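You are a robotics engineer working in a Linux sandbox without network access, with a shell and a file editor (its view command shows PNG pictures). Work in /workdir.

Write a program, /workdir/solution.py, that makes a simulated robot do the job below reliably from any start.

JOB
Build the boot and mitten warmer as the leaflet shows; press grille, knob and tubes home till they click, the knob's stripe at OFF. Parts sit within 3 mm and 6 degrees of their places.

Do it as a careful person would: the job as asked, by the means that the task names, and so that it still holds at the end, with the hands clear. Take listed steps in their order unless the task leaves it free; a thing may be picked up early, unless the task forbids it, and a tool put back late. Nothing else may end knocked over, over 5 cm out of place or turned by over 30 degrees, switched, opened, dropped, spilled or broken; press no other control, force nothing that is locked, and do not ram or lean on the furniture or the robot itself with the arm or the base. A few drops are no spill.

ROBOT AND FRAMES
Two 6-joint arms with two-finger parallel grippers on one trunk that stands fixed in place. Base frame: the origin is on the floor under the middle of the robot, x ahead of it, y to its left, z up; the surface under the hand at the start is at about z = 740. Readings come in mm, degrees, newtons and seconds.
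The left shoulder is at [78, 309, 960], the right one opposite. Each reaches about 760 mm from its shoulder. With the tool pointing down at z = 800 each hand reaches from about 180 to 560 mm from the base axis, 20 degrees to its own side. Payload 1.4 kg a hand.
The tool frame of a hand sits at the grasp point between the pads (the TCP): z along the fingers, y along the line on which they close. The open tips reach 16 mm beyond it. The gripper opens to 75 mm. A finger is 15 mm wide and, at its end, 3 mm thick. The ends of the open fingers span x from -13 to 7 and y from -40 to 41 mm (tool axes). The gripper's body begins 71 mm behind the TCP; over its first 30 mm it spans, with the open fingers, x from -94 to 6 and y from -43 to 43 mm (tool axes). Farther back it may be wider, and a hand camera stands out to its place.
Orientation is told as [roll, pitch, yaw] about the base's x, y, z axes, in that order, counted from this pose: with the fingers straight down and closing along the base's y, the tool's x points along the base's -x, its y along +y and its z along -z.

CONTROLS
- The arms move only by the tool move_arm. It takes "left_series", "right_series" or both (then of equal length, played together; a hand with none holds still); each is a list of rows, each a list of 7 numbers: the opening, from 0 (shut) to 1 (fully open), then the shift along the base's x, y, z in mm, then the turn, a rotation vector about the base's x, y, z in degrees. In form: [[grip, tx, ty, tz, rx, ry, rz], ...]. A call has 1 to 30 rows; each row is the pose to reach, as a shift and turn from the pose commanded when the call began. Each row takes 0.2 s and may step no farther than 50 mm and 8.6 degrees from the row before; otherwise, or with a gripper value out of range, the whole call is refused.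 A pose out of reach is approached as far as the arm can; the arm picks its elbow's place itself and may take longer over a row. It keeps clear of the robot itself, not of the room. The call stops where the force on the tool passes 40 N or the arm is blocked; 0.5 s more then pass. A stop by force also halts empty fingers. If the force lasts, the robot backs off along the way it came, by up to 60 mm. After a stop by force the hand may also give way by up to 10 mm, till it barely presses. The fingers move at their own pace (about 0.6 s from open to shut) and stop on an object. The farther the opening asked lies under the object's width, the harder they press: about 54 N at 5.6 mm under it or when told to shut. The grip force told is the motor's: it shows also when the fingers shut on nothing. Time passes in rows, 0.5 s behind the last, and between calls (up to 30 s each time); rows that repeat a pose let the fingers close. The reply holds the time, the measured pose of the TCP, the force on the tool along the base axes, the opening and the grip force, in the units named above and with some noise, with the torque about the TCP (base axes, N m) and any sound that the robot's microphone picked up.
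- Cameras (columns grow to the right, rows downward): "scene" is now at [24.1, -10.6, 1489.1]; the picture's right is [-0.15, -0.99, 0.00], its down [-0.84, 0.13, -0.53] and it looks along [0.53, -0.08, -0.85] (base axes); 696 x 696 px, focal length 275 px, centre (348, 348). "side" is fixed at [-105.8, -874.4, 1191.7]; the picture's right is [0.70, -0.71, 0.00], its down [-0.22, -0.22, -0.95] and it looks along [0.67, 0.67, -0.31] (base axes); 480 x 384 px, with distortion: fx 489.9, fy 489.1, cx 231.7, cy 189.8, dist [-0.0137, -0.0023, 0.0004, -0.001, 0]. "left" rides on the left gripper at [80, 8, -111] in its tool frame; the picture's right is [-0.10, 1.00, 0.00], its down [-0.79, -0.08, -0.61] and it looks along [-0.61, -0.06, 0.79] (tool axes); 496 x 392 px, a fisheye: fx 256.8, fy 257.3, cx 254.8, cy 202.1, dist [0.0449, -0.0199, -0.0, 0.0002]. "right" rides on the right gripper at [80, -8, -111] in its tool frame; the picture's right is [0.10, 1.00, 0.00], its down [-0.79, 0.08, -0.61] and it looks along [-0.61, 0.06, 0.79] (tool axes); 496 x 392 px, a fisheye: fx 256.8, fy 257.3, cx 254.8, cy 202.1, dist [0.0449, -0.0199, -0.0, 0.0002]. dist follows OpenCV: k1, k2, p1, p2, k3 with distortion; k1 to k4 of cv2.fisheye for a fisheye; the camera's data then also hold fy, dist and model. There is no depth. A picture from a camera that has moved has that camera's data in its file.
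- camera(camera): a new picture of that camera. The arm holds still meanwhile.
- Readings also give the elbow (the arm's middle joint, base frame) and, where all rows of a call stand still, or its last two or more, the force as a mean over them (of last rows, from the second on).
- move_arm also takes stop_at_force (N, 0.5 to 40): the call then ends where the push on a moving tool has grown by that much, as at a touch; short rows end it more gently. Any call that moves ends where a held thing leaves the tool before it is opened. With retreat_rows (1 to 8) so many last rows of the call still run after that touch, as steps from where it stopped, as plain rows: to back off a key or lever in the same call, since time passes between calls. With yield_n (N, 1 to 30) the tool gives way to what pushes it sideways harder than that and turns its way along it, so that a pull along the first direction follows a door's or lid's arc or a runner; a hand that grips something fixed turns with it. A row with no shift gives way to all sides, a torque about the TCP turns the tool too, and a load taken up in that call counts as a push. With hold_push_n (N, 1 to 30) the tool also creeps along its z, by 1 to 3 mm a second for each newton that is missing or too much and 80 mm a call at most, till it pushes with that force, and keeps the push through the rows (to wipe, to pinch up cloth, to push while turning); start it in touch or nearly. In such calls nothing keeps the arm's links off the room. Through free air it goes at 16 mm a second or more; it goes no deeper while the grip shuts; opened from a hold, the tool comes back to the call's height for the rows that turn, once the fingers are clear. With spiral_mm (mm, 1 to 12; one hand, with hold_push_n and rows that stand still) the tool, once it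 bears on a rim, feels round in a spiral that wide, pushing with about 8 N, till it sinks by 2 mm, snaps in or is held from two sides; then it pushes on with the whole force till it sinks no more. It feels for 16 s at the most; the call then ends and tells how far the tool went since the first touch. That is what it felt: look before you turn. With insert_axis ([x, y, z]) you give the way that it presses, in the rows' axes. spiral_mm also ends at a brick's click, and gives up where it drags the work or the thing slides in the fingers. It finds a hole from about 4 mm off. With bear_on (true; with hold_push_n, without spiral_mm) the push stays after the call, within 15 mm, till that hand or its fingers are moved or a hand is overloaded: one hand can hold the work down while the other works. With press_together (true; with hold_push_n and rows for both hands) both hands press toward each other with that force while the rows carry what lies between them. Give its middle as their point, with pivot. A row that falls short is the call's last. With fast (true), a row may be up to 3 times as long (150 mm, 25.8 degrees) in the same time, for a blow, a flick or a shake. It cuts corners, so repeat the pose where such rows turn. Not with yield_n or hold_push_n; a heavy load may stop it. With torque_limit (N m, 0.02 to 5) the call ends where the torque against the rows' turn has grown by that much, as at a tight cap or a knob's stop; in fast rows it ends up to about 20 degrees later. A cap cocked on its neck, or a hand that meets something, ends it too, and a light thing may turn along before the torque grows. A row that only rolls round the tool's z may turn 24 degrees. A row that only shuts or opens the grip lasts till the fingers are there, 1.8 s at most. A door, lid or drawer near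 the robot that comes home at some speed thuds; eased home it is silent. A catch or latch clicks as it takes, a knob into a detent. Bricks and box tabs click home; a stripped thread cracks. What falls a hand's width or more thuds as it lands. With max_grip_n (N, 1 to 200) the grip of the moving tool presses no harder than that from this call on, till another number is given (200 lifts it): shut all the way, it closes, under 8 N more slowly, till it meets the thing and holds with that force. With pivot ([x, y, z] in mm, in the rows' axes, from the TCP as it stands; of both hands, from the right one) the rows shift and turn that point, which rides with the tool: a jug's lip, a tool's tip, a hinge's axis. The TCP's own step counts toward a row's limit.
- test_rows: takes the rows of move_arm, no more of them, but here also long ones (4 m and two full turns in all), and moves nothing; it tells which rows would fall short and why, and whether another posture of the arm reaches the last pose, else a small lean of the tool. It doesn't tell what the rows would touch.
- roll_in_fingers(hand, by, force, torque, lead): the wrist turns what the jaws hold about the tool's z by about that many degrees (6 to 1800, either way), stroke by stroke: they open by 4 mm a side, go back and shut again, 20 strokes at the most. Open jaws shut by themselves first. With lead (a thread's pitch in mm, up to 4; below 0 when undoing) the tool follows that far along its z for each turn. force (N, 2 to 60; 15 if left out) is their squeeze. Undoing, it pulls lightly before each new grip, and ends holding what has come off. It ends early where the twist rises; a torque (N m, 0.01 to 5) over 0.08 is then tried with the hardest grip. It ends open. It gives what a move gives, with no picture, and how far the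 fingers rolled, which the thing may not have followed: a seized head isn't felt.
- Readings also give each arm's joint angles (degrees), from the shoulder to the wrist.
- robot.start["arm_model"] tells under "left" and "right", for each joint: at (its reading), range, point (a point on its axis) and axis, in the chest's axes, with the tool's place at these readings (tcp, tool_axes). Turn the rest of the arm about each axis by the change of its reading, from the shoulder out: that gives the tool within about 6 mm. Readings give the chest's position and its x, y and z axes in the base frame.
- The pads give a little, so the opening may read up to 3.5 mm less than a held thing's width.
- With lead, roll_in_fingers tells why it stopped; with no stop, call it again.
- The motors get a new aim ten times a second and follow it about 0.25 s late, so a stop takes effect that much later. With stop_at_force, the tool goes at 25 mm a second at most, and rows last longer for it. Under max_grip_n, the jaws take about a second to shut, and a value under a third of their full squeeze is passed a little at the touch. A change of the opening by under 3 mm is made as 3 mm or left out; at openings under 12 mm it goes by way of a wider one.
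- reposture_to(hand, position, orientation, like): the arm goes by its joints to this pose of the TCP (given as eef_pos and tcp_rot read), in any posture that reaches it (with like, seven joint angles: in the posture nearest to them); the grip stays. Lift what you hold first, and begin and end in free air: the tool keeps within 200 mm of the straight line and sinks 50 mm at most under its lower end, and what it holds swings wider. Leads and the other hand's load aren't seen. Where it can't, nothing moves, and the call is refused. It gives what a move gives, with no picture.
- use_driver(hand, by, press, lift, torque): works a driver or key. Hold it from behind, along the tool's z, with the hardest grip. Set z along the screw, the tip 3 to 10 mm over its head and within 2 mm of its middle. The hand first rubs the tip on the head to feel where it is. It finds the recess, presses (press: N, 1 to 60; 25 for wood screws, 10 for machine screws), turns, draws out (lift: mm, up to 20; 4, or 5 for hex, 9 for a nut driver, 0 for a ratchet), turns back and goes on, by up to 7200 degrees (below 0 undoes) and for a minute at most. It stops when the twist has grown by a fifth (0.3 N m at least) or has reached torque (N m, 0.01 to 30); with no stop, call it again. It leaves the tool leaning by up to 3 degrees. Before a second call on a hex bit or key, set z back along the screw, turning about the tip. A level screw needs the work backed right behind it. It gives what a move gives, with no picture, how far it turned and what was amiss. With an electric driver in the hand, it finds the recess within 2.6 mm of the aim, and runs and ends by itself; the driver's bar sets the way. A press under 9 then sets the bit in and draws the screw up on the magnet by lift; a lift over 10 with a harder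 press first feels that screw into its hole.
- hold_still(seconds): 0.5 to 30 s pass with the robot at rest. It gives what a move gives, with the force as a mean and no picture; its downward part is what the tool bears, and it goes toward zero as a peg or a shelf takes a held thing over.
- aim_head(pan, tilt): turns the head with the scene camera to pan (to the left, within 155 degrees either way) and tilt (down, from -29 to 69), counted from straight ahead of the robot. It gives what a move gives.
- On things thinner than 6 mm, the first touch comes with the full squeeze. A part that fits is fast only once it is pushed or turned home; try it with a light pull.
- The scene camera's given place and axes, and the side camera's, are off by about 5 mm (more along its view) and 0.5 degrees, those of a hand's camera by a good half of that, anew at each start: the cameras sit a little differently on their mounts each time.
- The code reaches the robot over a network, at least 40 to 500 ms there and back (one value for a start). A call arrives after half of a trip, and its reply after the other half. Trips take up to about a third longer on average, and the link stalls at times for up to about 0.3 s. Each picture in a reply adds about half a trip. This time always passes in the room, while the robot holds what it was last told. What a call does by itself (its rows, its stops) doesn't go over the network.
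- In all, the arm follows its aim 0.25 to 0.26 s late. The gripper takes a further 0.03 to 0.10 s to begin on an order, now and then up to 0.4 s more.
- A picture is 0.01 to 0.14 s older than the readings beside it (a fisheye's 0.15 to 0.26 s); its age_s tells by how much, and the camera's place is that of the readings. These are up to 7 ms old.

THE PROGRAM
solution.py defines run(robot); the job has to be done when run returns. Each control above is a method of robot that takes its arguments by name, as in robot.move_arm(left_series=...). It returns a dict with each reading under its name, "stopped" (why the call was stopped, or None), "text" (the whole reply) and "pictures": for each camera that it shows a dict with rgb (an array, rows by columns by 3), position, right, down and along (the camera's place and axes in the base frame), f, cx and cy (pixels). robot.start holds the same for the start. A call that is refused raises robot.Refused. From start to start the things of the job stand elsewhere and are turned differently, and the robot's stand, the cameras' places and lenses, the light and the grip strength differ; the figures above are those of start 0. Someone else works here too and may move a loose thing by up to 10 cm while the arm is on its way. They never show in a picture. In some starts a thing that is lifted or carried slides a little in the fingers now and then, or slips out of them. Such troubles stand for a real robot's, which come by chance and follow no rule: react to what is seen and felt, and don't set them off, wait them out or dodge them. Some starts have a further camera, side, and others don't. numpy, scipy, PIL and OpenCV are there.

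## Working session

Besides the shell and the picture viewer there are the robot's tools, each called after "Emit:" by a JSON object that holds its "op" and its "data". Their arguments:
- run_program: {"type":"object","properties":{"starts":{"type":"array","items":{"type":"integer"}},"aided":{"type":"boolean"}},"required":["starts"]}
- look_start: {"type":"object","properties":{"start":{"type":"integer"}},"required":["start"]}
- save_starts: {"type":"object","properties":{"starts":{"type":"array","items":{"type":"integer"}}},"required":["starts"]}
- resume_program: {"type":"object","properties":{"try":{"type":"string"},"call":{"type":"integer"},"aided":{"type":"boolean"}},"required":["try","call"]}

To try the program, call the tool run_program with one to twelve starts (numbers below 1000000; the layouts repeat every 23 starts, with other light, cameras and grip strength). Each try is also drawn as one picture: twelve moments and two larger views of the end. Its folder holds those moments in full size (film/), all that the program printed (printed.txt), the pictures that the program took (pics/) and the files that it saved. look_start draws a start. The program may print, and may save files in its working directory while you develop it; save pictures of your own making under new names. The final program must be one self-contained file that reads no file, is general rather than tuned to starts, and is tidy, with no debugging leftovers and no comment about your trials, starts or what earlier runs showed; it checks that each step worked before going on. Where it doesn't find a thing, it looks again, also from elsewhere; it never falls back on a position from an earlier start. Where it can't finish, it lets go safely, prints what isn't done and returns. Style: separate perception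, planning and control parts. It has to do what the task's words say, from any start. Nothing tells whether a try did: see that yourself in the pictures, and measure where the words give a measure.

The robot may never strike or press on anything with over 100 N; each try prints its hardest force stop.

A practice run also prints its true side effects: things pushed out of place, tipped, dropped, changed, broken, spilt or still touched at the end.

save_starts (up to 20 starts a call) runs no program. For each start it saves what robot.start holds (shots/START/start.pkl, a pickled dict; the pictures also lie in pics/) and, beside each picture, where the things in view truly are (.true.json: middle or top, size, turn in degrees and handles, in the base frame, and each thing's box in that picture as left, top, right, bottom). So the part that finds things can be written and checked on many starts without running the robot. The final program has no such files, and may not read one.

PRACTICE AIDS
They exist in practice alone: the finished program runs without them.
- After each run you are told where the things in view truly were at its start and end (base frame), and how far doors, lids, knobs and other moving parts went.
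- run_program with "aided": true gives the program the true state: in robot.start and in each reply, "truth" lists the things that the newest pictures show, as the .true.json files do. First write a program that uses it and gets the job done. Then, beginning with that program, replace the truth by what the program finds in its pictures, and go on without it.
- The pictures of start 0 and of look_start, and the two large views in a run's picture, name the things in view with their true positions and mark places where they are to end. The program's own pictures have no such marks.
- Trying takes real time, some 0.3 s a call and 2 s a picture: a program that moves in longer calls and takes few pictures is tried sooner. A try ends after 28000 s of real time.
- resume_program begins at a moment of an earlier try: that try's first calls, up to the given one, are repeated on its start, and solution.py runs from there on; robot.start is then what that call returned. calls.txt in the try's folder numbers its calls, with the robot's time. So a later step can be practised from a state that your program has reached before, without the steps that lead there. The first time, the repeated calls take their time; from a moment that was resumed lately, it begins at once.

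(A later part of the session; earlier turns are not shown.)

```bash
cd /workdir; awk -v a=305 -v b=430 '{n=substr($0,2,4)+0; if(n>=a&&n<=b)print}' runs/049_start621/log.txt | cut -c1-200 | head -190
```

```text
[305   617]  look: left base False  
[305   617]  measure: long tube True sup 0.96 vis 1.00 moved 0.6mm 0.0d [449.4 303.7 755.8] lean 90 ERR [-0.6 -0.4 -0.2] tilt est 90 true 90 
[305   617]  measure: board True sup 0.73 vis 0.86 moved 1.5mm 0.3d [550.  276.8 752. ] lean 0  
[305   617]  find_foot 
[305   617]   weigh_ends: 4.1 
[308   622]   look: left base False  
[308   622]   measure: long tube True sup 0.88 vis 1.00 moved 0.3mm 0.1d [451.8 304.5 755.1] lean 90 ERR [ 1.8  0.4 -0.9] tilt est 90 true 90 
[308   622]   measure: long tube True sup 0.81 vis 0.29 moved 0.2mm 0.1d [620.1 282.  763.1] lean 97 ERR [ 0.1 -1.   0.1] tilt est 83 true 83 
[308   622]   measure: board True sup 0.80 vis 0.68 moved 1.7mm 0.3d [548.5 277.1 752. ] lean 0  
[308   622]   weigh_ends: 13.1 
[308   622]  find_foot: odds 17.2 axis [ 0.6  0.8 -0. ] 
[308   622]  next_move: long tube left cost 9.3 sure True from [452. 304. 755.] lean 24 roll -0 to (-111.0, 38.0) lean 66 hold 0 open 44 cpu 3s
[312   634]  look: left base False  
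[312   634]  measure: long tube True sup 0.85 vis 1.00 moved 0.2mm 0.2d [450.7 304.1 755.5] lean 90 ERR [ 0.7  0.1 -0.5] tilt est 90 true 90 
[314   639]  grip: width 31.0 at [-0.8 -0.   7.8] ax -65.9 -0.0 
[317   642]  look: left base False  
[317   642]  measure_held: sup 0.94 vis 0.43 moved 0.5mm 0.6d at [-1.3 -0.1  7.6] ax -65.3 0.1 ERR [0.2 1.7 0.3] tilt est 90 true 90 
[317   642]  fit 
[321   651]   look: left base True sup 0.84 vis 0.30 moved 0.8mm 0.2d surprise 1.6 
[321   651]   measure_held: sup 0.89 vis 0.38 moved 15.8mm 4.1d at [-5.7  0.2 22.8] ax -61.7 0.4 ERR [ 0.1 -1.9 -0.8] tilt est 3 true 2 
[323   657]   steer: aim [0. 0.] F 3.0 h -1.0 circ 0 -> [-1.5  0.4 -1. ] w 28.0 
[324   660]   steer: aim [0. 0.] F 3.0 h -1.0 circ 1.1 -> [-0.2  0.2 -1. ] w 28.0 
[325   664]   steer: aim [0. 0.] F 3.0 h -1.0 circ 1.6 -> [ 0.5  2.4 -2.3] w 27.8 
[326   667]   steer: aim [0. 0.] F 3.0 h -1.0 circ 2.2 -> [ 1.1  2.4 -1.1] w 27.8 
[326   667]   seek: False 
[327   670]   steer: aim [1.1 2.4] F 0.0 h 12.0 circ 0 -> [-0.5  2.6  5.9] w 27.8 
[329   671]   look: left base True sup 0.88 vis 0.36 moved 1.3mm 0.2d surprise 2.5 
[329   671]   measure_held: sup 0.84 vis 0.38 moved 0.5mm 0.2d at [-6.3  0.2 21.7] ax -63.8 0.2 ERR [ 0.5 -0.2 -0.2] tilt est 2 true 6 
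[331   676]   steer: aim [0. 0.] F 3.0 h -1.0 circ 0 -> [ 0.1 -0.1 -0.4] w 27.8 
[332   680]   steer: aim [0. 0.] F 3.0 h -1.0 circ 1.1 -> [-0.9 -0.1 -1.2] w 27.8 
[333   684]   steer: aim [0. 0.] F 3.0 h -1.0 circ 1.6 -> [-0.8 -0.  -1.3] w 27.8 
[334   687]   steer: aim [0. 0.] F 3.0 h -1.0 circ 2.2 -> [ 0.7 -0.1 -1. ] w 27.8 
[334   687]   seek: False 
[335   690]   steer: aim [ 0.7 -0.1] F 0.0 h 12.0 circ 0 -> [-2.4 -0.9  4.1] w 27.8 
[337   691]   look: left base True sup 0.86 vis 0.34 moved 1.0mm 0.1d surprise 1.4 
[337   691]   measure_held: sup 0.78 vis 0.38 moved 0.8mm 0.6d at [-1.6 -1.   6.7] ax -66.0 0.2 ERR [-5.6 13.5  2.7] tilt est 3 true 4 
[339   696]   steer: aim [ 1.  -3.9] F 3.0 h -1.0 circ 0 -> [ 2.3 -4.   1.6] w 27.8 
[340   700]   steer: aim [ 1.  -3.9] F 3.0 h -1.0 circ 1.1 -> [ 0.1 -5.5  1.2] w 27.8 
[341   704]   steer: aim [ 1.  -3.9] F 3.0 h -1.0 circ 1.6 -> [-0.1 -6.6  1.4] w 27.8 
[342   707]   steer: aim [ 1.  -3.9] F 3.0 h -1.0 circ 2.2 -> [-1.1 -6.4  1.1] w 27.8 
[342   707]   seek: False 
[343   709]   steer: aim [-1.1 -6.4] F 0.0 h 13.1 circ 0 -> [-1.9 -5.9  7.3] w 27.8 
[345   710]   look: left base True sup 0.84 vis 0.30 moved 0.6mm 0.1d surprise 1.0 
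[345   710]   measure_held: sup 0.90 vis 0.33 moved 17.8mm 2.6d at [-3.4  0.4 25.4] ax -63.2 0.0 ERR [ 0.5 -2.7 -5. ] tilt est 3 true 1 
[345   710]   route: left 24 min gap 2 
[349   716]   look: left base True sup 0.87 vis 0.35 moved 1.0mm 0.2d surprise 1.8 
[349   716]   measure_held: sup 0.93 vis 0.38 moved 3.1mm 1.4d at [-5.6  0.2 20.5] ax -61.3 0.0 ERR [ 0.3  0.7 -0.1] tilt est 2 true 4 
[351   721]   steer: aim [-1.   3.9] F 3.0 h -1.0 circ 0 -> [ 1.4  4.1 -1.3] w 27.8 
[352   725]   steer: aim [-1.   3.9] F 3.0 h -1.0 circ 1.1 -> [-0.1  3.6 -0.5] w 27.8 
[353   728]   steer: aim [-1.   3.9] F 3.0 h -1.0 circ 1.6 -> [ 0.2  4.4 -0.6] w 27.8 
[354   732]   steer: aim [-1.   3.9] F 3.0 h -1.0 circ 2.2 -> [ 0.1  3.7 -0.7] w 27.8 
[354   732]   seek: False 
[355   734]   steer: aim [0.1 3.7] F 0.0 h 12.0 circ 0 -> [-1.8  4.2  4.1] w 27.8 
[357   735]   look: left base True sup 0.85 vis 0.33 moved 1.1mm 0.2d surprise 2.2 
[357   735]   measure_held: sup 0.84 vis 0.32 moved 0.7mm 0.1d at [-1.2  0.3 23.3] ax -66.1 -0.2 ERR [-0.3  1.  -6. ] tilt est 5 true 6 
[359   741]   steer: aim [3.4 0.9] F 3.0 h -1.0 circ 0 -> [ 0.6  4.3 -6. ] w 27.8 
[360   745]   steer: aim [0.6 4.3] F 3.9 h -20.0 circ 0 -> [ 4.4 -2.2 -6.7] w 27.8 
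[361   748]   steer: aim [3.4 0.9] F 3.0 h -7.7 circ 1.1 -> [ 2.1 -0.4 -6.6] w 27.8 
[362   752]   steer: aim [3.4 0.9] F 3.0 h -7.7 circ 1.6 -> [ 2.8 -0.7 -6.7] w 27.8 
[363   756]   steer: aim [3.4 0.9] F 3.0 h -7.7 circ 2.2 -> [ 1.6 -0.6 -7.1] w 27.8 
[363   756]   seek: False 
[364   758]   steer: aim [ 1.6 -0.6] F 0.0 h 12.0 circ 0 -> [-1.4 -0.3  6.4] w 27.8 
[366   759]   look: left base True sup 0.85 vis 0.31 moved 0.6mm 0.1d surprise 0.8 
[366   759]   measure_held: sup 0.81 vis 0.52 moved 7.0mm 5.6d at [-6.   0.2 19.7] ax -64.8 -0.1 ERR [-0.1  1.8  0.9] tilt est 2 true 5 
[368   765]   steer: aim [-3.4 -0.9] F 3.0 h -1.0 circ 0 -> [-0.8 -0.5  0.2] w 27.8 
[369   768]   steer: aim [-3.4 -0.9] F 3.0 h -1.0 circ 1.1 -> [-0.9 -1.  -0.1] w 27.8 
[370   772]   steer: aim [-3.4 -0.9] F 3.0 h -1.0 circ 1.6 -> [-0.8 -1.  -0.2] w 27.8 
[371   775]   steer: aim [-3.4 -0.9] F 3.0 h -1.0 circ 2.2 -> [-0.4 -0.3 -0.9] w 27.8 
[371   775]   seek: False 
[372   778]   steer: aim [-0.4 -0.3] F 0.0 h 12.0 circ 0 -> [-0.3 -1.   6.2] w 27.8 
[374   779]   look: left base True sup 0.83 vis 0.32 moved 0.1mm 0.1d surprise 0.6 
[374   779]   measure_held: sup 0.76 vis 0.35 moved 0.6mm 0.2d at [-6.   0.1 20.3] ax -64.6 -0.3 ERR [-0.2  0.5  0.4] tilt est 0 true 6 
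[376   785]   steer: aim [ 2.1 -7.7] F 3.0 h -1.0 circ 0 -> [ 2.  -4.  -9.6] w 27.8 
[377   788]   steer: aim [ 2. -4.] F 3.9 h -20.0 circ 0 -> [  2.7  -7.3 -10.9] w 27.8 
[378   791]   steer: aim [ 2.1 -7.7] F 3.0 h -11.9 circ 1.1 -> [  2.   -7.6 -10.9] w 27.8 
[379   795]   steer: aim [ 2.1 -7.7] F 3.0 h -11.9 circ 1.6 -> [  1.4  -7.4 -11.2] w 27.8 
[380   798]   steer: aim [ 2.1 -7.7] F 3.0 h -11.9 circ 2.2 -> [  1.3  -7.  -11.6] w 27.8 
[380   798]   seek: False 
[381   800]   steer: aim [ 1.3 -7. ] F 0.0 h 12.0 circ 0 -> [ 1.4 -5.6  6.5] w 27.5 
[383   802]   look: left base True sup 0.85 vis 0.32 moved 1.9mm 0.2d surprise 2.3 
[383   802]   measure_held: sup 0.80 vis 0.34 moved 1.2mm 0.2d at [-6.   0.2 21.5] ax -64.5 -0.0 ERR [ 0.3  0.1 -0.6] tilt est 0 true 6 
[385   808]   steer: aim [-2.1  7.7] F 3.0 h -1.0 circ 0 -> [-1.   7.1  0.4] w 27.5 
[386   811]   steer: aim [-2.1  7.7] F 3.0 h -1.0 circ 1.1 -> [-0.2  7.9 -0.4] w 27.5 
[387   815]   steer: aim [-2.1  7.7] F 3.0 h -1.0 circ 1.6 -> [ 0.7  8.9 -0.9] w 27.5 
[388   818]   steer: aim [-2.1  7.7] F 3.0 h -1.0 circ 2.2 -> [-2.8  6.6 -0.2] w 27.5 
[388   818]   seek: False 
[389   820]   steer: aim [-2.8  6.6] F 0.0 h 12.0 circ 0 -> [-4.5  6.5  5.3] w 27.5 
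[389   820] Setback: the long tube does not go in.
[389   820] clear_hands 
[392   823]  look: left base True sup 0.90 vis 0.37 moved 0.6mm 0.1d surprise 1.4 
[392   823]  measure_held: sup 0.86 vis 0.36 moved 0.5mm 0.3d at [-5.5  0.  18.3] ax -61.9 -0.0 ERR [-1.5  3.8  1. ] tilt est 3 true 5 
[392   823]  put_down 
[395   832]   look: left base False  
[395   832]   measure_held: sup 1.00 vis 0.44 moved 0.8mm 0.7d at [-5.   0.6 18.4] ax -62.3 0.6 ERR [0.3 0.2 4. ] tilt est 90 true 97 
[400   841]   let_go:  
[400   841] supply ======== long tube (real 1159s, 88 pics)
[400   841]  survey 
[402   846]   look: scene base True sup 1.00 vis 0.75 moved 1.4mm 0.2d surprise 0.7 
[402   846]  survey: lost: [] 
[402   846]  next_move: long tube left cost 4.4 sure True from [380. 342. 756.] lean 48 roll 0 to (-111.0, 38.0) lean 42 hold 0 open 44 cpu 3s
[405   855]  look: left base False  
[405   855]  measure: long tube True sup 0.79 vis 1.00 moved 3.1mm 5.0d [378.1 342.5 755.6] lean 90 ERR [ 0.1  1.8 -0.4] tilt est 90 true 90 
[405   855]  next_move: long tube left cost 4.4 sure True from [378. 343. 756.] lean 48 roll -0 to (-111.0, 38.0) lean 42 hold 0 open 44 
[409   863]  look: left base False  
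[409   863]  measure: long tube True sup 0.88 vis 1.00 moved 0.2mm 0.1d [377.3 339.7 757.5] lean 90 ERR [-0.7 -1.   1.5] tilt est 90 true 90 
[411   868]  grip: width 30.8 at [ 0.6 -0.   7.5] ax 42.0 0.0 
[414   872]  look: left base False  
[414   872]  measure_held: sup 0.85 vis 0.84 moved 1.6mm 0.8d at [ 0.1 -0.   8.9] ax 42.7 -0.1 ERR [-1.  -0.9  2. ] tilt est 89 true 90 
[414   872]  fit 
[418   880]   look: left base True sup 0.89 vis 0.22 moved 3.2mm 0.2d surprise 3.1 
[418   880]   measure_held: sup 0.95 vis 0.64 moved 1.4mm 0.5d at [0.7 0.1 8.8] ax 42.5 -0.1 ERR [-0.4  0.6  1.4] tilt est 1 true 1 
[420   886]   steer: aim [0. 0.] F 3.0 h -1.0 circ 0 -> [-0.1  2.5 -9.4] w 30.8 
[421   889]   steer: aim [-0.1  2.5] F 3.9 h -20.0 circ 0 -> [ -0.1   1.1 -18.4] w 30.8 
[421   889]   seek: True 
[422   893]   TEXT move_arm None snap
[422   893]   steer: aim [-0.1  1.1] F 21.0 h -18.4 circ 0 -> [ -1.2   0.1 -18.3] w 30.8 
[422   893]   press_home: press: True 
[424   896]   let_go:  
[426   897]   look: left base True sup 0.85 vis 0.25 moved 1.2mm 0.2d surprise 1.5 
[426   897]   measure_seated: long tube True sup 0.98 vis 0.54 moved 0.7mm 0.1d lean 0.1 ERR [ 0.1 -0.1  0.2] tilt est 0 true 0 
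[426   897] supply ======== long tube (real 1211s, 94 pics)
[426   897]  survey 
[426   897]   route: left 106 min gap 8 
[428   902]   look: scene base True sup 1.00 vis 0.70 moved 1.0mm 0.1d surprise 0.4 
[428   902]  survey: lost: [] 
[428   902]  next_move: long tube left cost 10.3 sure True from [620. 282. 763.] lean 29 roll -0 to [360. 120. 756.] lean 36 hold -0 open 44 cpu 3s
```

```bash
cd /workdir; cat src/i_job.py
```

```text
# ======================================================================================
# The job
# ======================================================================================

class Setback(Exception):
    """A step did not work, and can be tried again."""


@dataclass
class Hold:
    """A part in a hand; the grasps are the tool's pose in the part's frame."""
    arm: Arm
    part: Thing
    grasp: np.ndarray           # as last seen
    taken: np.ndarray           # as the fingers closed


def squared_up(grasp):
    """A grasp as it is once the pads have centred the part and turned it parallel to them."""
    pose = inverse(grasp)
    pose = aligned(pose, pose[:3, 2] * [1, 0, 1])
    pose[1, 3] = 0
    return inverse(pose)


def side_of(pose):
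    return "left" if origin(pose)[1] > 0 else "right"


class Builder:
    PATIENCE = 20               # tries without progress after which the job is given up
    SURE_ODDS = 8.0             # log odds at which a tube's foot counts as known
    AIMS = ((0, 0), (0, 0), (4, 0), (-4, 0), (0, 3.5), (0, -3.5), (8, 0), (-8, 0))

    def __init__(self, robot):
        self.robot = robot
        self.steps = leaflet_steps()
        self.world = World(self.steps)
        self.calibration = Calibration()
        self.arms = {side: Arm(robot, side, self.calibration) for side in MIRROR}
        self.eyes = Perception(robot, self.arms, self.world, self.calibration)
        self.grasp_planner = GraspPlanner(self.world, self.calibration)
        self.path_planner = PathPlanner(self.world, self.calibration)
        self.hold = None
        self.calibrated = set()
        self.tries = 0              # since the last progress
        self.looked_from = []       # postures from which a part could not be made out
        self.suspects = []          # parts of which one has been heard to unlatch

    # ---- getting about ----

    def travel(self, arm, goal, opening=None):
        """Takes an arm to a posture, the other one being out of the way."""
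        if goal is not PARKED:
            self.park(self.arms[OTHER[arm.side]])
        load = (self.hold.part, self.hold.grasp) if self.hold and self.hold.arm is arm else None
        widest = max(opening or 0, arm.width)
        cramped = widest > arm.width + 3 and self.room_of(arm, widest) < 8
        way = self.path_planner.route(arm.side, arm.q, goal, arm.width if cramped else widest, load)
        if way is None:
            raise Setback("no free way for the arm")
        arm.follow(*way, None if cramped else opening)
        if cramped:
            arm.set_opening(opening)

    def room_of(self, arm, opening):
        return self.path_planner.arm_gaps(arm.side, arm.q[None], opening, None)[0]

    def park(self, arm):
        if np.abs(arm.q - PARKED).max() > 5 * DEG:
            self.travel(arm, PARKED)

    def calibrate(self, arm):
        """Looks at the base from the postures in which an arm is least well known."""
        side = arm.side
        postures = self.path_planner.viewpoints(side, origin(self.world.base.pose), (250, 330), 55)

        def doubt(q):
            covariance = self.calibration.uncertainty(partial(self.calibration.tool, side, q, 0))
            return np.trace(covariance[:3, :3]) + 200 ** 2 * np.trace(covariance[3:, 3:])

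        postures = list(postures[::len(postures) // 60 + 1])
        middle = np.median(postures, 0)
        postures.sort(key=lambda q: -self.path_planner.travel_of(q, middle))
        good_looks = 0
        for _ in range(min(9, len(postures))):
            self.travel(arm, postures.pop(), FULL_OPENING)
            good_looks += self.eyes.look(side).shows_base
            if good_looks == 5:
                break
            if good_looks:
                postures.sort(key=doubt)
        if good_looks < 2:
            raise Setback("the hand's camera does not find the base")
        self.calibrated.add(side)

    def ready_arm(self, side):
        if side not in self.calibrated:
            self.calibrate(self.arms[side])
        return self.arms[side]

    # ---- finding things ----

    def survey(self, fallen=False):
        """Looks over the table with the head's camera, the arms being out of the way."""
        for arm in self.arms.values():
            self.park(arm)
        for pan in (None, 0, 30, -30):
            if pan is not None:
                self.robot.aim_head(pan=pan, tilt=55)
            view = self.eyes.look("scene")
            if view.shows_base:
                self.eyes.find_table(view)
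                self.eyes.take_stock(view, fallen)
                return view
        raise Setback("the base is not to be seen")

    def locate(self, kind):
        """The loose parts of a kind; if all are lost, the hands' cameras search the table."""
        def found():
            return [part for part in self.world.loose(kind) if part.pose is not None]

        if not found():
            view = self.survey(fallen=True)
            spots = self.world.spots(WORK_AREA, 25, 10) + (TABLE_HEIGHT + 15) * UP
            solids = self.world.solids()
            spots = spots[within_reach(spots) & (clearance(spots[:, None], 0, solids) > 5)]
            wanted = 1 + 8.0 * ~view.sees(spots, solids)
            for part in self.world.loose(kind):
                if part.last_place is not None:
                    wanted += 20 * (np.linalg.norm((spots - part.last_place)[:, :2], axis=1) < 110)
            for _ in range(12):
                if found():
                    break
                wanted *= 1 - 0.9 * self.look_among(spots, wanted)
        if not found():
            raise Setback(f"no {kind.name} is to be seen")
        return found()

    def has_dropped_into(self, seats):
        """Looks whether a part that was lost over one of some seats is in it, if only partly."""
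        for part, seat in itertools.product(self.world.loose(seats[0].kind), seats):
            goal = self.world.goal(seat)
            if part.pose is None and part.last_place is not None and np.linalg.norm(
                    (part.last_place - origin(goal))[:2]) < 30:
                arm = self.ready_arm(side_of(goal))
                view = self.look_at(arm, Thing(part.shape, goal), arm.q)
                part.rest_at(goal, seat)
                if self.eyes.measure_seated(view, part) or self.eyes.find_stuck(view, part, seat):
                    return True
                part.lose()
        return False

    def look_among(self, spots, wanted):
        """Takes stock from over the most wanted of some spots; tells which ones it has covered."""
        near = np.linalg.norm(spots[:, None] - spots, axis=-1) < 110
        k = (near @ wanted).argmax()
        arm = self.ready_arm(side_of(shift(spots[k])))
        posture = self.path_planner.viewpoint(arm.side, Thing(BOOT, shift(spots[k])), arm.q)
        if posture is None:
            return near[k]
        self.travel(arm, posture, FULL_OPENING)
        view = self.eyes.look(arm.side)
        self.eyes.take_stock(view, fallen=True)
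        covered = view.sees(spots, self.world.solids())
        covered &= np.linalg.norm(spots - view.eye, axis=1) < 400
        return covered | (np.linalg.norm(spots - spots[k], axis=1) < 60)

    def look_at(self, arm, thing, near, unlike=()):
        """A view of a thing from well above it."""
        posture = self.path_planner.viewpoint(arm.side, thing, near, unlike)
        if posture is None:
            raise Setback("no place to look from")
        self.travel(arm, posture, FULL_OPENING)
        return self.eyes.look(arm.side)

    def study(self, part, move):
        """Measures a loose part from above, with the hand that is to take it; tells which."""
        arm = self.ready_arm(move.side if move else side_of(part.pose))
        near = arm.joints_for(move.start @ move.grasp) if move else arm.q
        for _ in range(3):
            view = self.look_at(arm, part, near, self.looked_from)
            if self.eyes.study(view, part):
                if part.shape in TUBES and part.foot_odds < self.SURE_ODDS:
                    self.find_foot(arm, part, view)
                return arm.side
            if part.pose is None:
                break
            self.looked_from.append(arm.q)
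        part.lose()
        raise Setback(f"the {part.shape.name} is not where it was")

    def find_foot(self, arm, tube, view):
        """Looks at a tube from close by until it is clear which end is its foot."""
        tube.weigh_ends(0.5 * foot_evidence(view, tube.shape, tube.pose))
        postures = []
        while tube.foot_odds < self.SURE_ODDS and len(postures) < 4:
            postures.append(self.path_planner.side_view(arm.side, tube, arm.q, postures))
            if postures[-1] is None:
                return
            self.travel(arm, postures[-1], FULL_OPENING)
            view = self.eyes.look(arm.side)
            if not self.eyes.study(view, tube):
                raise Setback(f"the {tube.shape.name} is not where it was")
            tube.weigh_ends(foot_evidence(view, tube.shape, tube.pose))

    # ---- taking a part and letting it go ----

    def reach_for(self, move):
        """Brings the open fingers round a part, after a last look, and shuts them."""
        arm, part = self.arms[move.side], move.part
        part.pose = move.start
        planned = move.start @ move.grasp
        opening = self.grasp_planner.widest_opening(arm.side, part, planned, move.opening)
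        self.travel(arm, arm.joints_for(risen(planned, LOOK_RISE)), opening)
        arm.hover(risen(planned, LOOK_RISE), 1)
        if not within(arm.tool(), risen(planned, LOOK_RISE), 10, 5):
            raise Setback(f"the hand does not get to the {part.shape.name}")
        measure = self.eyes.measure_seated if part.seat else self.eyes.measure
        if measure(self.eyes.look(arm.side), part) is False:
            raise Setback(f"the {part.shape.name} is not as expected")
        tool = part.pose @ move.grasp
        if not within(planned, tool, 9, 9):
            raise Setback(f"the {part.shape.name} lies otherwise than planned")
        arm.steer([(risen(tool, 20), 0, 3), (tool, 0, 6), (tool, 0, 4)])
        for limit in (10, 7):
            miss = np.linalg.norm(difference(arm.tool() @ shift(PINCH), tool @ shift(PINCH))[:3])
            if miss > limit:
                raise Setback("something is in the fingers' way")
            if miss > 1.8:
                arm.bias = arm.bias + 0.6 * (arm.joints_for(tool) - arm.q)
                arm.steer([(tool, 0, 6)])
        self.grip(arm, part, move.sure)

    def grip(self, arm, part, sure=True):
        grasp = inverse(part.pose) @ arm.tool()
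        arm.set_opening(0)
        least, most = part.shape.width + np.array([-4, 3] if sure else [-6, 35])
        if not least < arm.width < most:
            part.doubt = None
            raise Setback(f"the fingers did not close on the {part.shape.name}")
        if arm.width < part.shape.width + 1:
            grasp = squared_up(grasp)
        self.hold, part.held = Hold(arm, part, grasp, grasp), True

    def check_hold(self):
        """Notes where the held part is, or that it has slipped out."""
        hold = self.hold
        hold.part.pose = hold.arm.tool() @ inverse(hold.grasp)
        if hold.arm.width < 0.5 * hold.part.shape.width:
            self.hold = None
            hold.part.lose()
            raise Setback(f"the {hold.part.shape.name} slipped out of the fingers")

    def look_at_hold(self):
        """Measures how the part sits in the fingers; returns the view."""
        hold = self.hold
        self.check_hold()
        view = self.eyes.look(hold.arm.side)
        slid = not within(inverse(hold.taken), inverse(hold.grasp), 3, 3)
        grasp = self.eyes.measure_held(view, hold.part, hold.arm.tool(),
                                       [hold.taken] + [hold.grasp] * slid)
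        hold.grasp = hold.grasp if grasp is None else grasp
        self.check_hold()
        return view

    def let_go(self, pose, seat=None):
        """Opens the fingers on a part that rests at a pose, and takes the hand up and away."""
        arm, part = self.hold.arm, self.hold.part
        clicked = part.clicked
        opening = self.grasp_planner.widest_opening(arm.side, part, arm.tool(), arm.width + 9)
        arm.set_opening(opening)
        self.hold = None
        part.rest_at(pose, seat)
        part.clicked = clicked
        arm.rise(LOOK_RISE)

    def place_among(self, stops):
        """The best pose at one of some stops for the held part, as it now sits in the fingers."""
        hold = self.hold
        pose = self.grasp_planner.place_for(hold.arm.side, hold.part, hold.grasp, stops)
        if pose is None:
            raise Setback(f"the {hold.part.shape.name} cannot be placed as it is held")
        return pose

    def put_down(self, stops):
        """Puts the held part on the table at one of some stops."""
        hold, arm, goal = self.hold, self.hold.arm, self.place_among(stops)
        self.travel(arm, arm.joints_for(shift(0, 0, 20) @ goal @ hold.grasp))
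        self.look_at_hold()
        tool = goal @ hold.grasp
        arm.hover(shift(0, 0, 10) @ tool)
        arm.steer([(tool, 0, 5), (tool, 1.5, 4)])
        arm.relax()
        self.check_hold()
        self.let_go(shift(*(origin(hold.part.pose) - origin(goal))[:2], 0) @ goal)

    def draw_nearer(self, arm, part):
        """Draws a part in from the end of the arm's reach; tells whether there was a way to."""
        stroke = self.grasp_planner.drawing_stroke(arm.side, part)
        if stroke is None:
            return False
        believed, above = part.pose, shift(0, 0, LOOK_RISE) @ stroke[0]
        arm.set_opening(0)
        self.travel(arm, arm.joints_for(above))
        arm.hover(above, 1)
        seen = self.eyes.measure(self.eyes.look(arm.side), part)
        if seen is False or not within(believed, part.pose, 12, 9):
            raise Setback(f"the {part.shape.name} is not as expected")
        start, end, arrival = shift(origin(part.pose) - origin(believed)) @ stroke
        arm.steer([(start, 0, 7), (start, 2, 4), (end, 2, 14), (end, 2, 3)])
        arm.steer([(arm.tool(), 0, 4), (shift(0, 0, LOOK_RISE) @ arm.tool(), 0, 4)], dither=0)
        part.rest_at(arrival)
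        return True

    # ---- fitting a part ----

    def line_up(self, seat, goal=None):
        """Looks at the held part and a seat from just over it; goes there if no goal is set."""
        hold, arm = self.hold, self.hold.arm
        for _ in range(3):
            if goal is None:
                goal = self.place_among([Stop(self.world.goal(seat), seat)])
                insertion = Insertion(arm, hold.grasp, goal, seat)
                self.travel(arm, arm.joints_for(insertion.tool_at((0, 0), SEAT_RISE + 3)))
                arm.hover(insertion.tool_at((0, 0), SEAT_RISE), 1)
            self.calibration.doubt_base(0.7, 0.2)
            view, carrier = self.look_at_hold(), self.world.part_in(seat.on)
            if carrier and self.eyes.measure_seated(view, carrier) is False:
                carrier.clicked = False
            self.check_latches()
            exact = self.world.goal(seat)
            goal = exact if seat.kind is KNOB else spun_like(exact, goal)
            insertion = Insertion(arm, hold.grasp, goal, seat)
            if within(arm.tool(), insertion.tool_at((0, 0), SEAT_RISE), 20, 12):
                return insertion
            goal = None
        raise Setback(f"the {seat.kind.name} cannot be lined up with its place")

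    def fit(self, seat):
        """Feels the held part into a seat, presses it home if it is to click, and lets it go."""
        hold, arm, goal = self.hold, self.hold.arm, None
        for aim in self.AIMS:
            insertion = self.line_up(seat, goal)
            goal = insertion.goal
            across = insertion.at_mouth[:3, 1]
            enter = insertion.mount if seat.on else insertion.seek
            if enter(aim[0] * np.cross(across, UP) + aim[1] * across):
                break
            insertion.withdraw()
        else:
            raise Setback(f"the {seat.kind.name} does not go in")
        self.check_hold()
        if insertion.offset()[2] < -seat.depth - insertion.tolerance:
            raise Setback(f"the {seat.kind.name} finds nothing to rest on")
        self.check_latches()
        hold.part.pose, hold.part.seat = goal, seat
        if seat.clicks:
            self.press_home(insertion)
        elif not seat.on:
            arm.relax()
        self.let_go(goal, seat)
        self.calibration.doubt_base(1, 0.3)
        self.confirm(arm, hold.part)

    def heed_sounds(self):
        """Puts each snap and pop down to the latching part nearest to the hand; tells of any."""
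        sounds = [sound for arm in self.arms.values() for sound in arm.listen()]
        for sound, place in sounds:
            parts = sorted((part for part in self.world.parts if part.seat and part.seat.clicks),
                           key=lambda part: np.linalg.norm((origin(part.pose) - place)[:2]))
            self.suspects = parts[1:] if sound == "pop" else []
            if parts:
                parts[0].clicked = sound == "snap"
        return bool(sounds)

    def check_latches(self):
        self.heed_sounds()
        for part in self.world.parts:
            if part.seat and part.seat.clicks and not part.clicked:
                raise Setback(f"the {part.shape.name} has come loose")

    def press_home(self, insertion):
        """Presses the held part until it clicks, letting it right itself between presses.

        One that stays silent may have been home already; then another is the loose one.
        """
        arm, part, silent = self.hold.arm, self.hold.part, True
        for attempt in range(3):
            if attempt:
                arm.relax()
                arm.set_opening(arm.width + 7)
                self.hold, part.held = None, False
                self.grip(arm, part)
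                insertion = Insertion(arm, inverse(part.pose) @ arm.tool(), part.pose, part.seat)
            insertion.press()
            silent &= not self.heed_sounds()
            if part.clicked or silent and attempt:
                break
        if silent and insertion.resists_pull() and not self.heed_sounds():
            part.clicked = True
            if self.suspects:
                self.suspects.pop(0).clicked = False

    def set_aside(self, part):
        """Takes a part out of its seat and puts it on the table."""
        move = self.grasp_planner.next_move([part], [])
        if move is None:
            raise Setback(f"the {part.shape.name} cannot be taken out")
        self.carry(move)

    def put_right(self, part):
        """Takes a new hold on a part that is in its seat but not home, to turn and press it.

        A tube that does not click even so may be upside down, and is taken out again.
        """
        for rider in self.world.riders(part):
            self.set_aside(rider)
        move = self.grasp_planner.righting_move(part)
        if move is None:
            raise Setback(f"the {part.shape.name} cannot be reached")
        arm = self.ready_arm(move.side)
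        self.confirm(arm, part, self.look_at(arm, part, arm.joints_for(move.start @ move.grasp)))
        if self.world.is_home(part):
            return
        self.grasp_planner.failures.append(move.start @ move.grasp)
        self.reach_for(move)
        part.pose = spun_like(self.world.goal(part.seat), part.pose)
        if part.shape is KNOB:
            self.turn_to_off()
        if not part.clicked:
            insertion = Insertion(arm, self.hold.grasp, part.pose, part.seat)
            insertion.steer((0, 0), [(insertion.offset()[2], 2, 6)])
            self.press_home(insertion)
        self.let_go(part.pose, part.seat)
        self.calibration.doubt_base(1, 0.3)
        self.confirm(arm, part)
        if part.shape in TUBES and not part.clicked:
            self.set_aside(part)
            part.weigh_ends(-part.foot_odds - 3)
        if not (part.seat and self.world.is_home(part)):
            raise Setback(f"the {part.shape.name} does not go home")

    def turn_to_off(self):
        arm, knob = self.hold.arm, self.hold.part
        goal, grasp = self.world.goal(knob.seat), inverse(knob.pose) @ arm.tool()
        count = int(abs(difference(knob.pose, goal)[5]) / (3 * DEG)) + 2
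        poses = between(knob.pose, goal, np.linspace(0, 1, count))
        arm.steer([(pose @ grasp, 0, 1) for pose in poses] + [(goal @ grasp, 0, 4)])
        knob.pose = goal

    def confirm(self, arm, part, view=None):
        """Makes sure that a part is in its seat, looking from elsewhere if it seems not to be.

        The knob is also looked at anew unless its stripe is seen to be at OFF.
        """
        def in_doubt():
            return seen is False or part.shape is KNOB and not (seen and self.world.at_off(part))

        postures = []
        seen = self.eyes.measure_seated(view or self.eyes.look(arm.side), part)
        while in_doubt() and len(postures) < 2:
            postures.append(arm.q)
            seen = self.eyes.measure_seated(self.look_at(arm, part, arm.q, postures), part)
        if seen is False:
            for lost in self.world.riders(part) + [part]:
                lost.lose()
            raise Setback(f"the {part.shape.name} is not in its place")

    # ---- the order of things ----

    def supply(self, seats):
        """Makes one move that brings a part nearer to one of some seats."""
        self.survey()
        if self.has_dropped_into(seats):
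            return
        planner, parts = self.grasp_planner, self.locate(seats[0].kind)
        move = planner.next_move(parts, seats)
        part = move.part if move else parts[self.tries % len(parts)]
        for _ in range(2):
            side = self.study(part, move)
            move = planner.next_move([part], seats)
            awkward = move is None or move.cost > 2 * planner.HIGH_COST
            if awkward and self.draw_nearer(self.arms[side], part):
                return
            move = move or planner.clearing_move(part)
            if move is None:
                raise Setback(f"the {part.shape.name} cannot be reached")
            if move.side == side and move.part is part:
                break
            part, seats = move.part, seats if move.part is part else []
        self.carry(move)

    def carry(self, move):
        """Takes a part, and fits it or puts it down; the planner will shun what leads nowhere."""
        arm, part, failures = self.ready_arm(move.side), move.part, self.grasp_planner.failures
        failures.append(move.start @ move.grasp)
        self.reach_for(move)
        part.seat = None
        arm.rise(LOOK_RISE + 10, UP)
        self.eyes.follow_moves(self.look_at_hold())
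        failures[-1] = move.goal @ move.grasp
        if move.seat:
            self.fit(move.seat)
        else:
            self.eyes.follow_moves(self.eyes.look("scene"))
            self.put_down([Stop(move.goal)])
        if move.seat or self.tries < 2:
            failures.pop()

    def next_task(self):
        """The first thing that the leaflet asks and that is not done; None if there is none."""
        self.heed_sounds()
        for step in self.steps:
            for part in map(self.world.part_in, step):
                if part and not self.world.is_home(part):
                    return partial(self.put_right, part)
            seats = [seat for seat in step if not self.world.part_in(seat)]
            if seats:
                return partial(self.supply, seats)
        return None

    def undone(self):
        seats = [(seat, self.world.part_in(seat)) for step in self.steps for seat in step]
        return [seat.kind.name for seat, part in seats if not (part and self.world.is_home(part))]

    def inspect(self):
        """Looks the finished warmer over."""
        arm = self.ready_arm(side_of(self.world.base.pose))
        view = self.look_at(arm, self.world.base, arm.q)
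        for part in self.world.parts:
            self.confirm(arm, part, view)
        if self.undone():
            raise Setback("the knob is not at OFF")

    def clear_hands(self):
        """After a setback: puts down what is held, and takes the hands up from the things."""
        if self.hold:
            with suppress(Setback):
                self.check_hold()
        if self.hold and self.hold.part.seat:
            self.hold.arm.relax()
            self.let_go(self.hold.part.pose, self.hold.part.seat)
        for arm in self.arms.values():
            held = self.hold and self.hold.arm is arm
            if not held and arm.opening == 0:
                arm.set_opening(min(arm.width + 15, FULL_OPENING))
            if held or self.room_of(arm, arm.width) < 20:
                arm.rise(LOOK_RISE)
        if self.hold:
            self.look_at_hold()
            self.put_away()

    def put_away(self):
        """Puts the held part on a free place; if need be just as it leans, so that it topples."""
        hold, planner = self.hold, self.grasp_planner
        stops = planner.relay_stops(hold.part)
        pose = planner.place_for(hold.arm.side, hold.part, hold.grasp, stops)
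        if pose is not None:
            self.put_down([Stop(pose)])
        else:
            self.put_down(planner.relay_stops(hold.part, as_it_leans=True))
            hold.part.lose()

    def build(self):
        """Works through the leaflet until all is done, or until it gets no further."""
        fewest_left, troubled = len(self.undone()), False
        while self.tries < self.PATIENCE:
            try:
                if troubled:
                    self.clear_hands()
                troubled = False
                task = self.next_task()
                if task is None:
                    self.inspect()
                    return
                task()
            except Exception as trouble:        # whatever it is, the step is taken anew
                print(f"Setback: {trouble}.")
                troubled = True
            self.tries += 1
            if len(self.undone()) < fewest_left:
                self.tries, fewest_left = 0, len(self.undone())
                self.grasp_planner.failures.clear()
                self.looked_from.clear()

    def finish(self):
        """Leaves the hands empty and clear of the table."""
        for action in (self.clear_hands, *(partial(self.park, arm) for arm in self.arms.values())):
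            with suppress(Exception):
                action()


def run(robot):
    builder = Builder(robot)
    builder.build()
    builder.finish()
    undone = builder.undone()
    print(f"Not done: {', '.join(undone)}." if undone else "The warmer is built.")
```

```bash
cd /workdir; cat dev/res.py; cat dev/full.py; cat dev/harness.py | head -220; ls runs/048_start610/*.pkl runs/048_start611/*.pkl; awk -v a=430 -v b=470 '{n=substr($0,2,4)+0; if(n>=a&&n<=b)print}' runs/048_start610/log.txt | cut -c1-200 | head -50
```

```text
RESUME='/workdir/runs/045_start423/state430.pkl'



# ---------------- development harness ----------------
import pickle,time,sys,traceback,os,io
np.set_printoptions(precision=1,suppress=True,linewidth=220)
RESUME=None;STOP_AFTER=None;OVERLAYS=True
class Spy:
    def __init__(s,robot):
        s.robot=robot;s.start=robot.start;s.Refused=robot.Refused;s.n=0;s.f=open('calls.pkl','wb');pickle.dump(('start',{},robot.start),s.f);s.clock=robot.start['clock'];s.truth={};s.t0=time.time();s.rows=0;s.pics=0
        s.note(robot.start)
    def note(s,r):
        if r.get('truth'): s.seen=r['truth'] if isinstance(r['truth'],list) else r['truth'].get('things',[])
        else: s.seen=[]
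        for t in s.seen:
            if t['name']=='blower base': s.truth['base']=t
    def __getattr__(s,name):
        def call(**kw):
            if name=='camera': flush()
            try: r=getattr(s.robot,name)(**kw)
            except s.Refused as e:
                s.n+=1;pickle.dump((name,kw,str(e)),s.f);log('REFUSED',name,e);raise
            s.n+=1;pickle.dump((name,kw,r),s.f);s.f.flush()
            if 'clock' in r: s.clock=r['clock']
            if name=='camera': s.note(r);s.pics+=1;s.picn=s.n
            if r.get('stopped') or r.get('heard'): log('TEXT',name,r.get('stopped'),r.get('heard'))
            return r
        return call
SPY=None;B=None;DEPTH=[0]
LOGF=open('log.txt','w');_print=print
def log(*a): _print(f"[{SPY.n:3d} {SPY.clock:5.0f}]"+' '*DEPTH[0],*a,flush=True,file=LOGF)
def print(*a,**k):
    log(*a);_print(f"[{SPY.n} {SPY.clock:.0f}s]",*a,flush=True)
    e=sys.exc_info()[1]
    if e is not None and not isinstance(e,(Setback,Blocked)): log(traceback.format_exc());_print('TRACEBACK in log')
FITS=[]
def note_fit(view,shape,start,f):
    FITS.append((view,shape,start,f,view.pose.copy()))
def _wrap_fit(name,single):
    inner=globals()[name]
    def w(views,shape,start,*a,**k):
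        FD[0]+=1
        try: f=inner(views,shape,start,*a,**k)
        finally: FD[0]-=1
        if FD[0]==0: note_fit(views if single else views[-1],shape,start,f)
        return f
    globals()[name]=w
FD=[0]
for _n,_s in (('fit_pose',0),('fit_widely',0),('fit_near_or_far',1)): _wrap_fit(_n,_s)
def nm(shape): return getattr(shape,'name',None) or {id(BASE):'base',id(LEAFLET):'leaflet',id(TUBE_BOARD):'board',id(NOZZLE_RACK):'rack'}.get(id(shape),'fingers')
def flush():
    if FITS and OVERLAYS:
        v=FITS[-1][0]
        im=cv2.resize((255*(np.clip(v.rgb,0,255)/255.)**.75).astype(np.uint8)[:,:,::-1],None,fx=2,fy=2,interpolation=cv2.INTER_CUBIC);keep=v.pose
        for vv,shape,st,f,pose in FITS:
            if vv is not v: continue
            v.pose=pose
            for T,col in ((st,(0,0,255)),(f.pose,(0,255,0))):
                for u in v.pixels(shape.contours(T,v.eye)[0]):
                    if abs(u).max()<3000: cv2.circle(im,tuple(int(x) for x in np.round((u+.5)*2-.5)),0,col,-1)
        v.pose=keep
        cv2.imwrite(f'v{SPY.picn:03d}.jpg',im if v.fisheye is None else im[::-1,::-1],[1,88])
    FITS.clear()
def fits(shape):
    l=[(st,f) for v,s,st,f,p in FITS if s is shape]
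    if not l: return ''
    st,f=l[-1];d=difference(st,f.pose)
    return f"sup {f.support:.2f} vis {f.visible:.2f} moved {np.linalg.norm(d[:3]):.1f}mm {np.linalg.norm(d[3:])/DEG:.1f}d"
def show(T): return 'None' if T is None else f"{origin(T)} lean {lean_of(T)/DEG:.0f}"
TN={'impeller':'fan impeller','grille':'fan grille','knob':'timer knob','cartridge':'charcoal cartridge','short tube':'short air tube','long tube':'long air tube','mitten nozzle':'mitten nozzle','boot nozzle':'boot nozzle'}
def vs_truth(shape,pose):
    tb=SPY.truth.get('base');c=[t for t in SPY.seen if t['name']==TN.get(getattr(shape,'name',''))]
    if not tb or not c or pose is None or B.world.base.pose is None: return ''
    T=shift(*tb['centre'][:2],795)@turn(2,tb['yaw']*DEG);dyaw=wrap(heading_of(T)-heading_of(B.world.base.pose))
    P=T@inverse(B.world.base.pose)@pose
    t=min(c,key=lambda t:np.linalg.norm(origin(P)-t['centre']))
    out=f"ERR {origin(P)-t['centre']} tilt est {min(lean_of(P),np.pi-lean_of(P))/DEG:.0f} true {t['tilt']}"
    if shape is KNOB: out+=f" yaw err {wrap(heading_of(P)-(t['yaw']+90)*DEG)/DEG:.1f}"
    return out
def trace(cls,name,before=None,after=None):
    inner=getattr(cls,name)
    def w(self,*a,**k):
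        t=time.process_time()
        if before: log(name,before(self,*a,**k));DEPTH[0]+=1
        try: r=inner(self,*a,**k)
        finally:
            if before: DEPTH[0]-=1
        if after:
            x=after(self,r,*a,**k);t=time.process_time()-t
            if x is not None: log(name+':',x,f'cpu {t:.0f}s' if t>3 else '')
        return r
    setattr(cls,name,w)
def smove(m):
    if m is None: return 'None'
    a,b=m.start@m.grasp,m.goal@m.grasp
    return f"{m.part.shape.name} {m.side} cost {m.cost:.1f} sure {m.sure} from {origin(m.start).round()} lean {180-lean_of(a)/DEG:.0f} roll {np.degrees(np.arcsin(a[2,1])):.0f} to {m.seat.spot if m.seat else origin(m.goal).round()} lean {180-lean_of(b)/DEG:.0f} hold {origin(m.grasp@shift(PINCH))[2]:.0f} open {m.opening:.0f}"
def sgrasp(g):
    if g is None: return 'None'
    p=inverse(g);return f"at {origin(p)} ax {np.degrees(np.arctan2(p[0,2],-p[2,2])):.1f} {np.degrees(np.arcsin(p[1,2])):.1f}"
trace(Builder,'calibrate',lambda s,arm:arm.side)
trace(Builder,'survey',lambda s,*a,**k:'',lambda s,r,*a,**k:'lost: '+str([nm(t.shape) for t in s.world.parts+s.world.fixtures if t.pose is None]))
trace(Builder,'supply',lambda s,seats:f"======== {seats[0].kind.name} (real {time.time()-SPY.t0:.0f}s, {SPY.pics} pics)")
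trace(Builder,'find_foot',lambda s,*a:'',lambda s,r,arm,t,v:f'odds {t.foot_odds:.1f} axis {t.pose[:3,2].round(1)}')
trace(Thing,'weigh_ends',None,lambda s,r,e:f'{e:.1f}')
for _n in ('put_right','inspect','clear_hands','put_down','look_among','fit','turn_to_off'): trace(Builder,_n,lambda s,*a,**k:'')
trace(Builder,'grip',None,lambda s,r,arm,part,*a:f"width {arm.width} {sgrasp(s.hold.grasp)}")
trace(Builder,'let_go',None,lambda s,r,*a:'')
trace(GraspPlanner,'next_move',None,lambda s,r,*a:smove(r))
def sstroke(s): return 'None' if s is None else f"from {origin(s[0])} by {(origin(s[1])-origin(s[0]))} lean {180-lean_of(s[0])/DEG:.0f}"
trace(GraspPlanner,'drawing_stroke',None,lambda s,r,*a:sstroke(r))
trace(GraspPlanner,'righting_move',None,lambda s,r,*a:smove(r))
trace(PathPlanner,'route',None,lambda s,r,side,*a:'NONE' if r is None else (f"{side} {len(r[0])} min gap {r[1].min():.0f}" if r[1].min()<3 or len(r[0])>100 else None))
SUR=[0]
trace(Calibration,'surprise',None,lambda s,r,*a:SUR.__setitem__(0,r))
trace(Perception,'look',None,lambda s,v,name:f"{name} base {v.shows_base} {fits(BASE)}"+(f" surprise {SUR[0]:.1f}" if v.shows_base else ''))
trace(Perception,'measure',None,lambda s,r,v,t:f"{nm(t.shape)} {r} {fits(t.shape)} {show(t.pose)} {vs_truth(t.shape,t.pose)}")
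trace(Perception,'find',None,lambda s,r,v,t,*a:f"{nm(t.shape)} {show(t.pose) if r else False} {vs_truth(t.shape,t.pose)}" if v.fisheye is not None or SPY.pics>1 else None)
trace(Perception,'is_there',None,lambda s,r,v,t:f'{nm(t.shape)} False {show(t.pose)} {vs_truth(t.shape,t.pose)}' if r is False else None)
trace(Perception,'measure_held',None,lambda s,r,v,p,tool,g:f"{fits(p.shape)} {sgrasp(r)} {vs_truth(p.shape,tool@inverse(g[-1] if r is None else r))}")
trace(Perception,'measure_seated',None,lambda s,r,v,p:f"{nm(p.shape)} {r} {fits(p.shape)} lean {lean_of(p.pose)/DEG:.1f} {vs_truth(p.shape,p.pose)}")
trace(Insertion,'steer',None,lambda s,r,aside,stages,**o:f"aim {np.array(aside[:2],float)} F {max(x[1] for x in stages):.1f} h {stages[-1][0]:.1f} circ {o.get('circling',0)} -> {s.offset()} w {s.arm.width}")
trace(Insertion,'seek',None,lambda s,r,*a:r)
trace(Insertion,'mount',None,lambda s,r,*a:f'seek: {r}')
trace(Builder,'press_home',None,lambda s,r,*a:'press: '+str(s.hold.part.clicked))
trace(Perception,'find_stuck',None,lambda s,r,v,p,*a:f'{r} {fits(p.shape)} {vs_truth(p.shape,p.pose)}')
trace(Insertion,'resists_pull',None,lambda s,r,*a:r)
def named(): return {k:v for k,v in globals().items() if isinstance(v,Shape) or (isinstance(v,type) and v.__module__==Shape.__module__)}
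def save(b):
    ids={id(v):k for k,v in named().items()};ids[id(SPY)]='SPY';ids[id(b.grasp_planner.grasps)]='grasps'
    with open(f'state{SPY.n}.pkl','wb') as f:
        p=pickle.Pickler(f);p.persistent_id=lambda o:ids.get(id(o));p.dump(b.__dict__)
def load(b,file):
    objs=dict(named(),SPY=SPY,grasps=b.grasp_planner.grasps)
    class U(pickle.Unpickler):
        def persistent_load(s,k): return objs[k]
    d=U(open(file,'rb')).load()
    def fill(new,fresh):
        for k,v in fresh.__dict__.items(): new.__dict__.setdefault(k,v)
    for k in ('eyes','grasp_planner','path_planner','world','calibration'): fill(d[k],getattr(b,k))
    for s in MIRROR: fill(d['arms'][s],b.arms[s])
    b.__dict__.update(d)
    for a in b.arms.values():
        if isinstance(a.sounds,str): a.sounds=[]
class Enough(BaseException): pass
_next=Builder.next_task
def next_task(self):
    save(self)
    if STOP_AFTER and STOP_AFTER(self): raise Enough
    return _next(self)
Builder.next_task=next_task
def run(robot):
    global SPY,B
    SPY=Spy(robot);SPY.picn=0;B=Builder(SPY)
    if RESUME:
        load(B,RESUME);SPY.n=int(RESUME.split('state')[-1][:-4])
    try: B.build()
    except Enough: pass
    except Exception: print(traceback.format_exc())
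    flush();B.finish();print('UNDONE',B.undone(),f"real {time.time()-SPY.t0:.0f}s cpu {time.process_time():.0f}s pics {SPY.pics}")
runs/048_start610/calls.pkl
runs/048_start610/state0.pkl
runs/048_start610/state114.pkl
runs/048_start610/state141.pkl
runs/048_start610/state171.pkl
runs/048_start610/state202.pkl
runs/048_start610/state229.pkl
runs/048_start610/state253.pkl
runs/048_start610/state281.pkl
runs/048_start610/state306.pkl
runs/048_start610/state331.pkl
runs/048_start610/state367.pkl
runs/048_start610/state394.pkl
runs/048_start610/state422.pkl
runs/048_start610/state43.pkl
runs/048_start610/state447.pkl
runs/048_start610/state452.pkl
runs/048_start610/state457.pkl
runs/048_start610/state462.pkl
runs/048_start610/state467.pkl
runs/048_start610/state472.pkl
runs/048_start610/state477.pkl
runs/048_start610/state482.pkl
runs/048_start610/state487.pkl
runs/048_start610/state492.pkl
runs/048_start610/state497.pkl
runs/048_start610/state502.pkl
runs/048_start610/state507.pkl
runs/048_start610/state512.pkl
runs/048_start610/state517.pkl
runs/048_start610/state522.pkl
runs/048_start610/state527.pkl
runs/048_start610/state532.pkl
runs/048_start610/state537.pkl
runs/048_start610/state542.pkl
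runs/048_start610/state70.pkl
runs/048_start611/calls.pkl
runs/048_start611/state0.pkl
runs/048_start611/state110.pkl
runs/048_start611/state136.pkl
runs/048_start611/state164.pkl
runs/048_start611/state190.pkl
runs/048_start611/state216.pkl
runs/048_start611/state244.pkl
runs/048_start611/state270.pkl
runs/048_start611/state295.pkl
runs/048_start611/state320.pkl
runs/048_start611/state346.pkl
runs/048_start611/state372.pkl
runs/048_start611/state403.pkl
runs/048_start611/state42.pkl
runs/048_start611/state428.pkl
runs/048_start611/state433.pkl
runs/048_start611/state438.pkl
runs/048_start611/state443.pkl
runs/048_start611/state448.pkl
runs/048_start611/state453.pkl
runs/048_start611/state458.pkl
runs/048_start611/state463.pkl
runs/048_start611/state468.pkl
runs/048_start611/state473.pkl
runs/048_start611/state478.pkl
runs/048_start611/state483.pkl
runs/048_start611/state488.pkl
runs/048_start611/state493.pkl
runs/048_start611/state498.pkl
runs/048_start611/state503.pkl
runs/048_start611/state508.pkl
runs/048_start611/state513.pkl
runs/048_start611/state518.pkl
runs/048_start611/state523.pkl
runs/048_start611/state69.pkl
[431   854]  look: right base False  
[431   854]  measure: boot nozzle True sup 0.74 vis 1.00 moved 3.6mm 2.9d [ 360.2 -342.6  775.1] lean 2 ERR [ 2.8 -1.8  1.1] tilt est 2 true 0 
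[433   859]  grip: width 43.3 at [ 0.5 -0.   7.3] ax -40.0 -0.0 
[436   862]  look: right base False  
[436   862]  measure_held: sup 0.88 vis 0.57 moved 1.0mm 0.8d at [0.2 0.1 6.3] ax -39.3 -0.2 ERR [ 3.4 -1.8  1. ] tilt est 3 true 1 
[436   862]  fit 
[436   862]   route: right 102 min gap 15 
[440   870]   look: right base False  
[440   870]   measure_held: sup 0.90 vis 0.57 moved 1.4mm 0.1d at [0.5 0.  5.9] ax -40.1 -0.1 ERR [-0.8 -1.7 -0. ] tilt est 1 true 3 
[440   870]   measure_seated: long tube True sup 0.87 vis 0.58 moved 0.8mm 0.6d lean 0.6 ERR [-1.1 -0.6 -0.6] tilt est 1 true 0 
[442   876]   steer: aim [0. 0.] F 0.0 h -4.5 circ 0 -> [ 0.2  0.1 -2.7] w 43.3 
[443   878]   steer: aim [0.2 0.1] F 0.0 h -12.5 circ 0 -> [ 0.6  0.8 -9.9] w 43.3 
[443   878]   mount: seek: True 
[445   881]   let_go:  
[447   882]   look: right base False  
[447   882]   measure_seated: boot nozzle True sup 0.58 vis 0.79 moved 0.4mm 0.2d lean 0.6 ERR [-1.2 -1.5  0.2] tilt est 1 true 0 
[447   882] supply ======== boot nozzle (real 1080s, 106 pics)
[447   882]  survey 
[447   882]   route: right 121 min gap 7 
[449   887]   look: scene base True sup 1.00 vis 0.62 moved 1.3mm 0.2d surprise 0.6 
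[449   887]  survey: lost: [] 
[449   887]  next_move: boot nozzle right cost 3.5 sure True from [ 439. -393.  777.] lean 53 roll -1 to (111.0, 38.0) lean 52 hold -0 open 57 
[452   891]  look: right base False  
[452   891]  is_there: boot nozzle False [ 439.2 -393.4  777.2] lean 1 ERR [90.5 -4.6 14.2] tilt est 1 true 90 
[452   891]  find: boot nozzle [ 351.7 -388.4  762.9] lean 90 ERR [ 3.  -0.6 -0.1] tilt est 90 true 90 
[452   891]  measure: boot nozzle True sup 0.60 vis 1.00 moved 4.9mm 2.2d [ 351.8 -389.5  763.8] lean 89 ERR [ 3.1 -1.7  0.8] tilt est 89 true 90 
[452   891]  next_move: None 
[452   891]  drawing_stroke: None 
[452   891] Setback: the boot nozzle cannot be reached.
[452   891] clear_hands 
[452   891] supply ======== boot nozzle (real 1090s, 108 pics)
[452   891]  survey 
[454   894]   look: scene base True sup 1.00 vis 0.63 moved 0.9mm 0.2d surprise 0.4 
[454   894]  survey: lost: [] 
[454   894]  next_move: None 
[457   898]  look: right base False  
[457   898]  measure: boot nozzle True sup 0.68 vis 1.00 moved 4.6mm 3.9d [ 350.9 -388.9  764.2] lean 88 ERR [ 2.3 -1.   1.2] tilt est 88 true 90 
[457   898]  next_move: None 
[457   898]  drawing_stroke: None 
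[457   898] Setback: the boot nozzle cannot be reached.
[457   898] clear_hands 
[457   898] supply ======== boot nozzle (real 1097s, 110 pics)
[457   898]  survey 
[459   900]   look: scene base True sup 1.00 vis 0.63 moved 0.8mm 0.2d surprise 0.4 
[459   900]  survey: lost: [] 
[459   900]  next_move: None 
[462   904]  look: right base False  
[462   904]  measure: boot nozzle True sup 0.65 vis 1.00 moved 4.6mm 3.8d [ 350.5 -389.1  764. ] lean 88 ERR [ 1.9 -1.2  1. ] tilt est 88 true 90 
[462   904]  next_move: None 
[462   904]  drawing_stroke: None 
```

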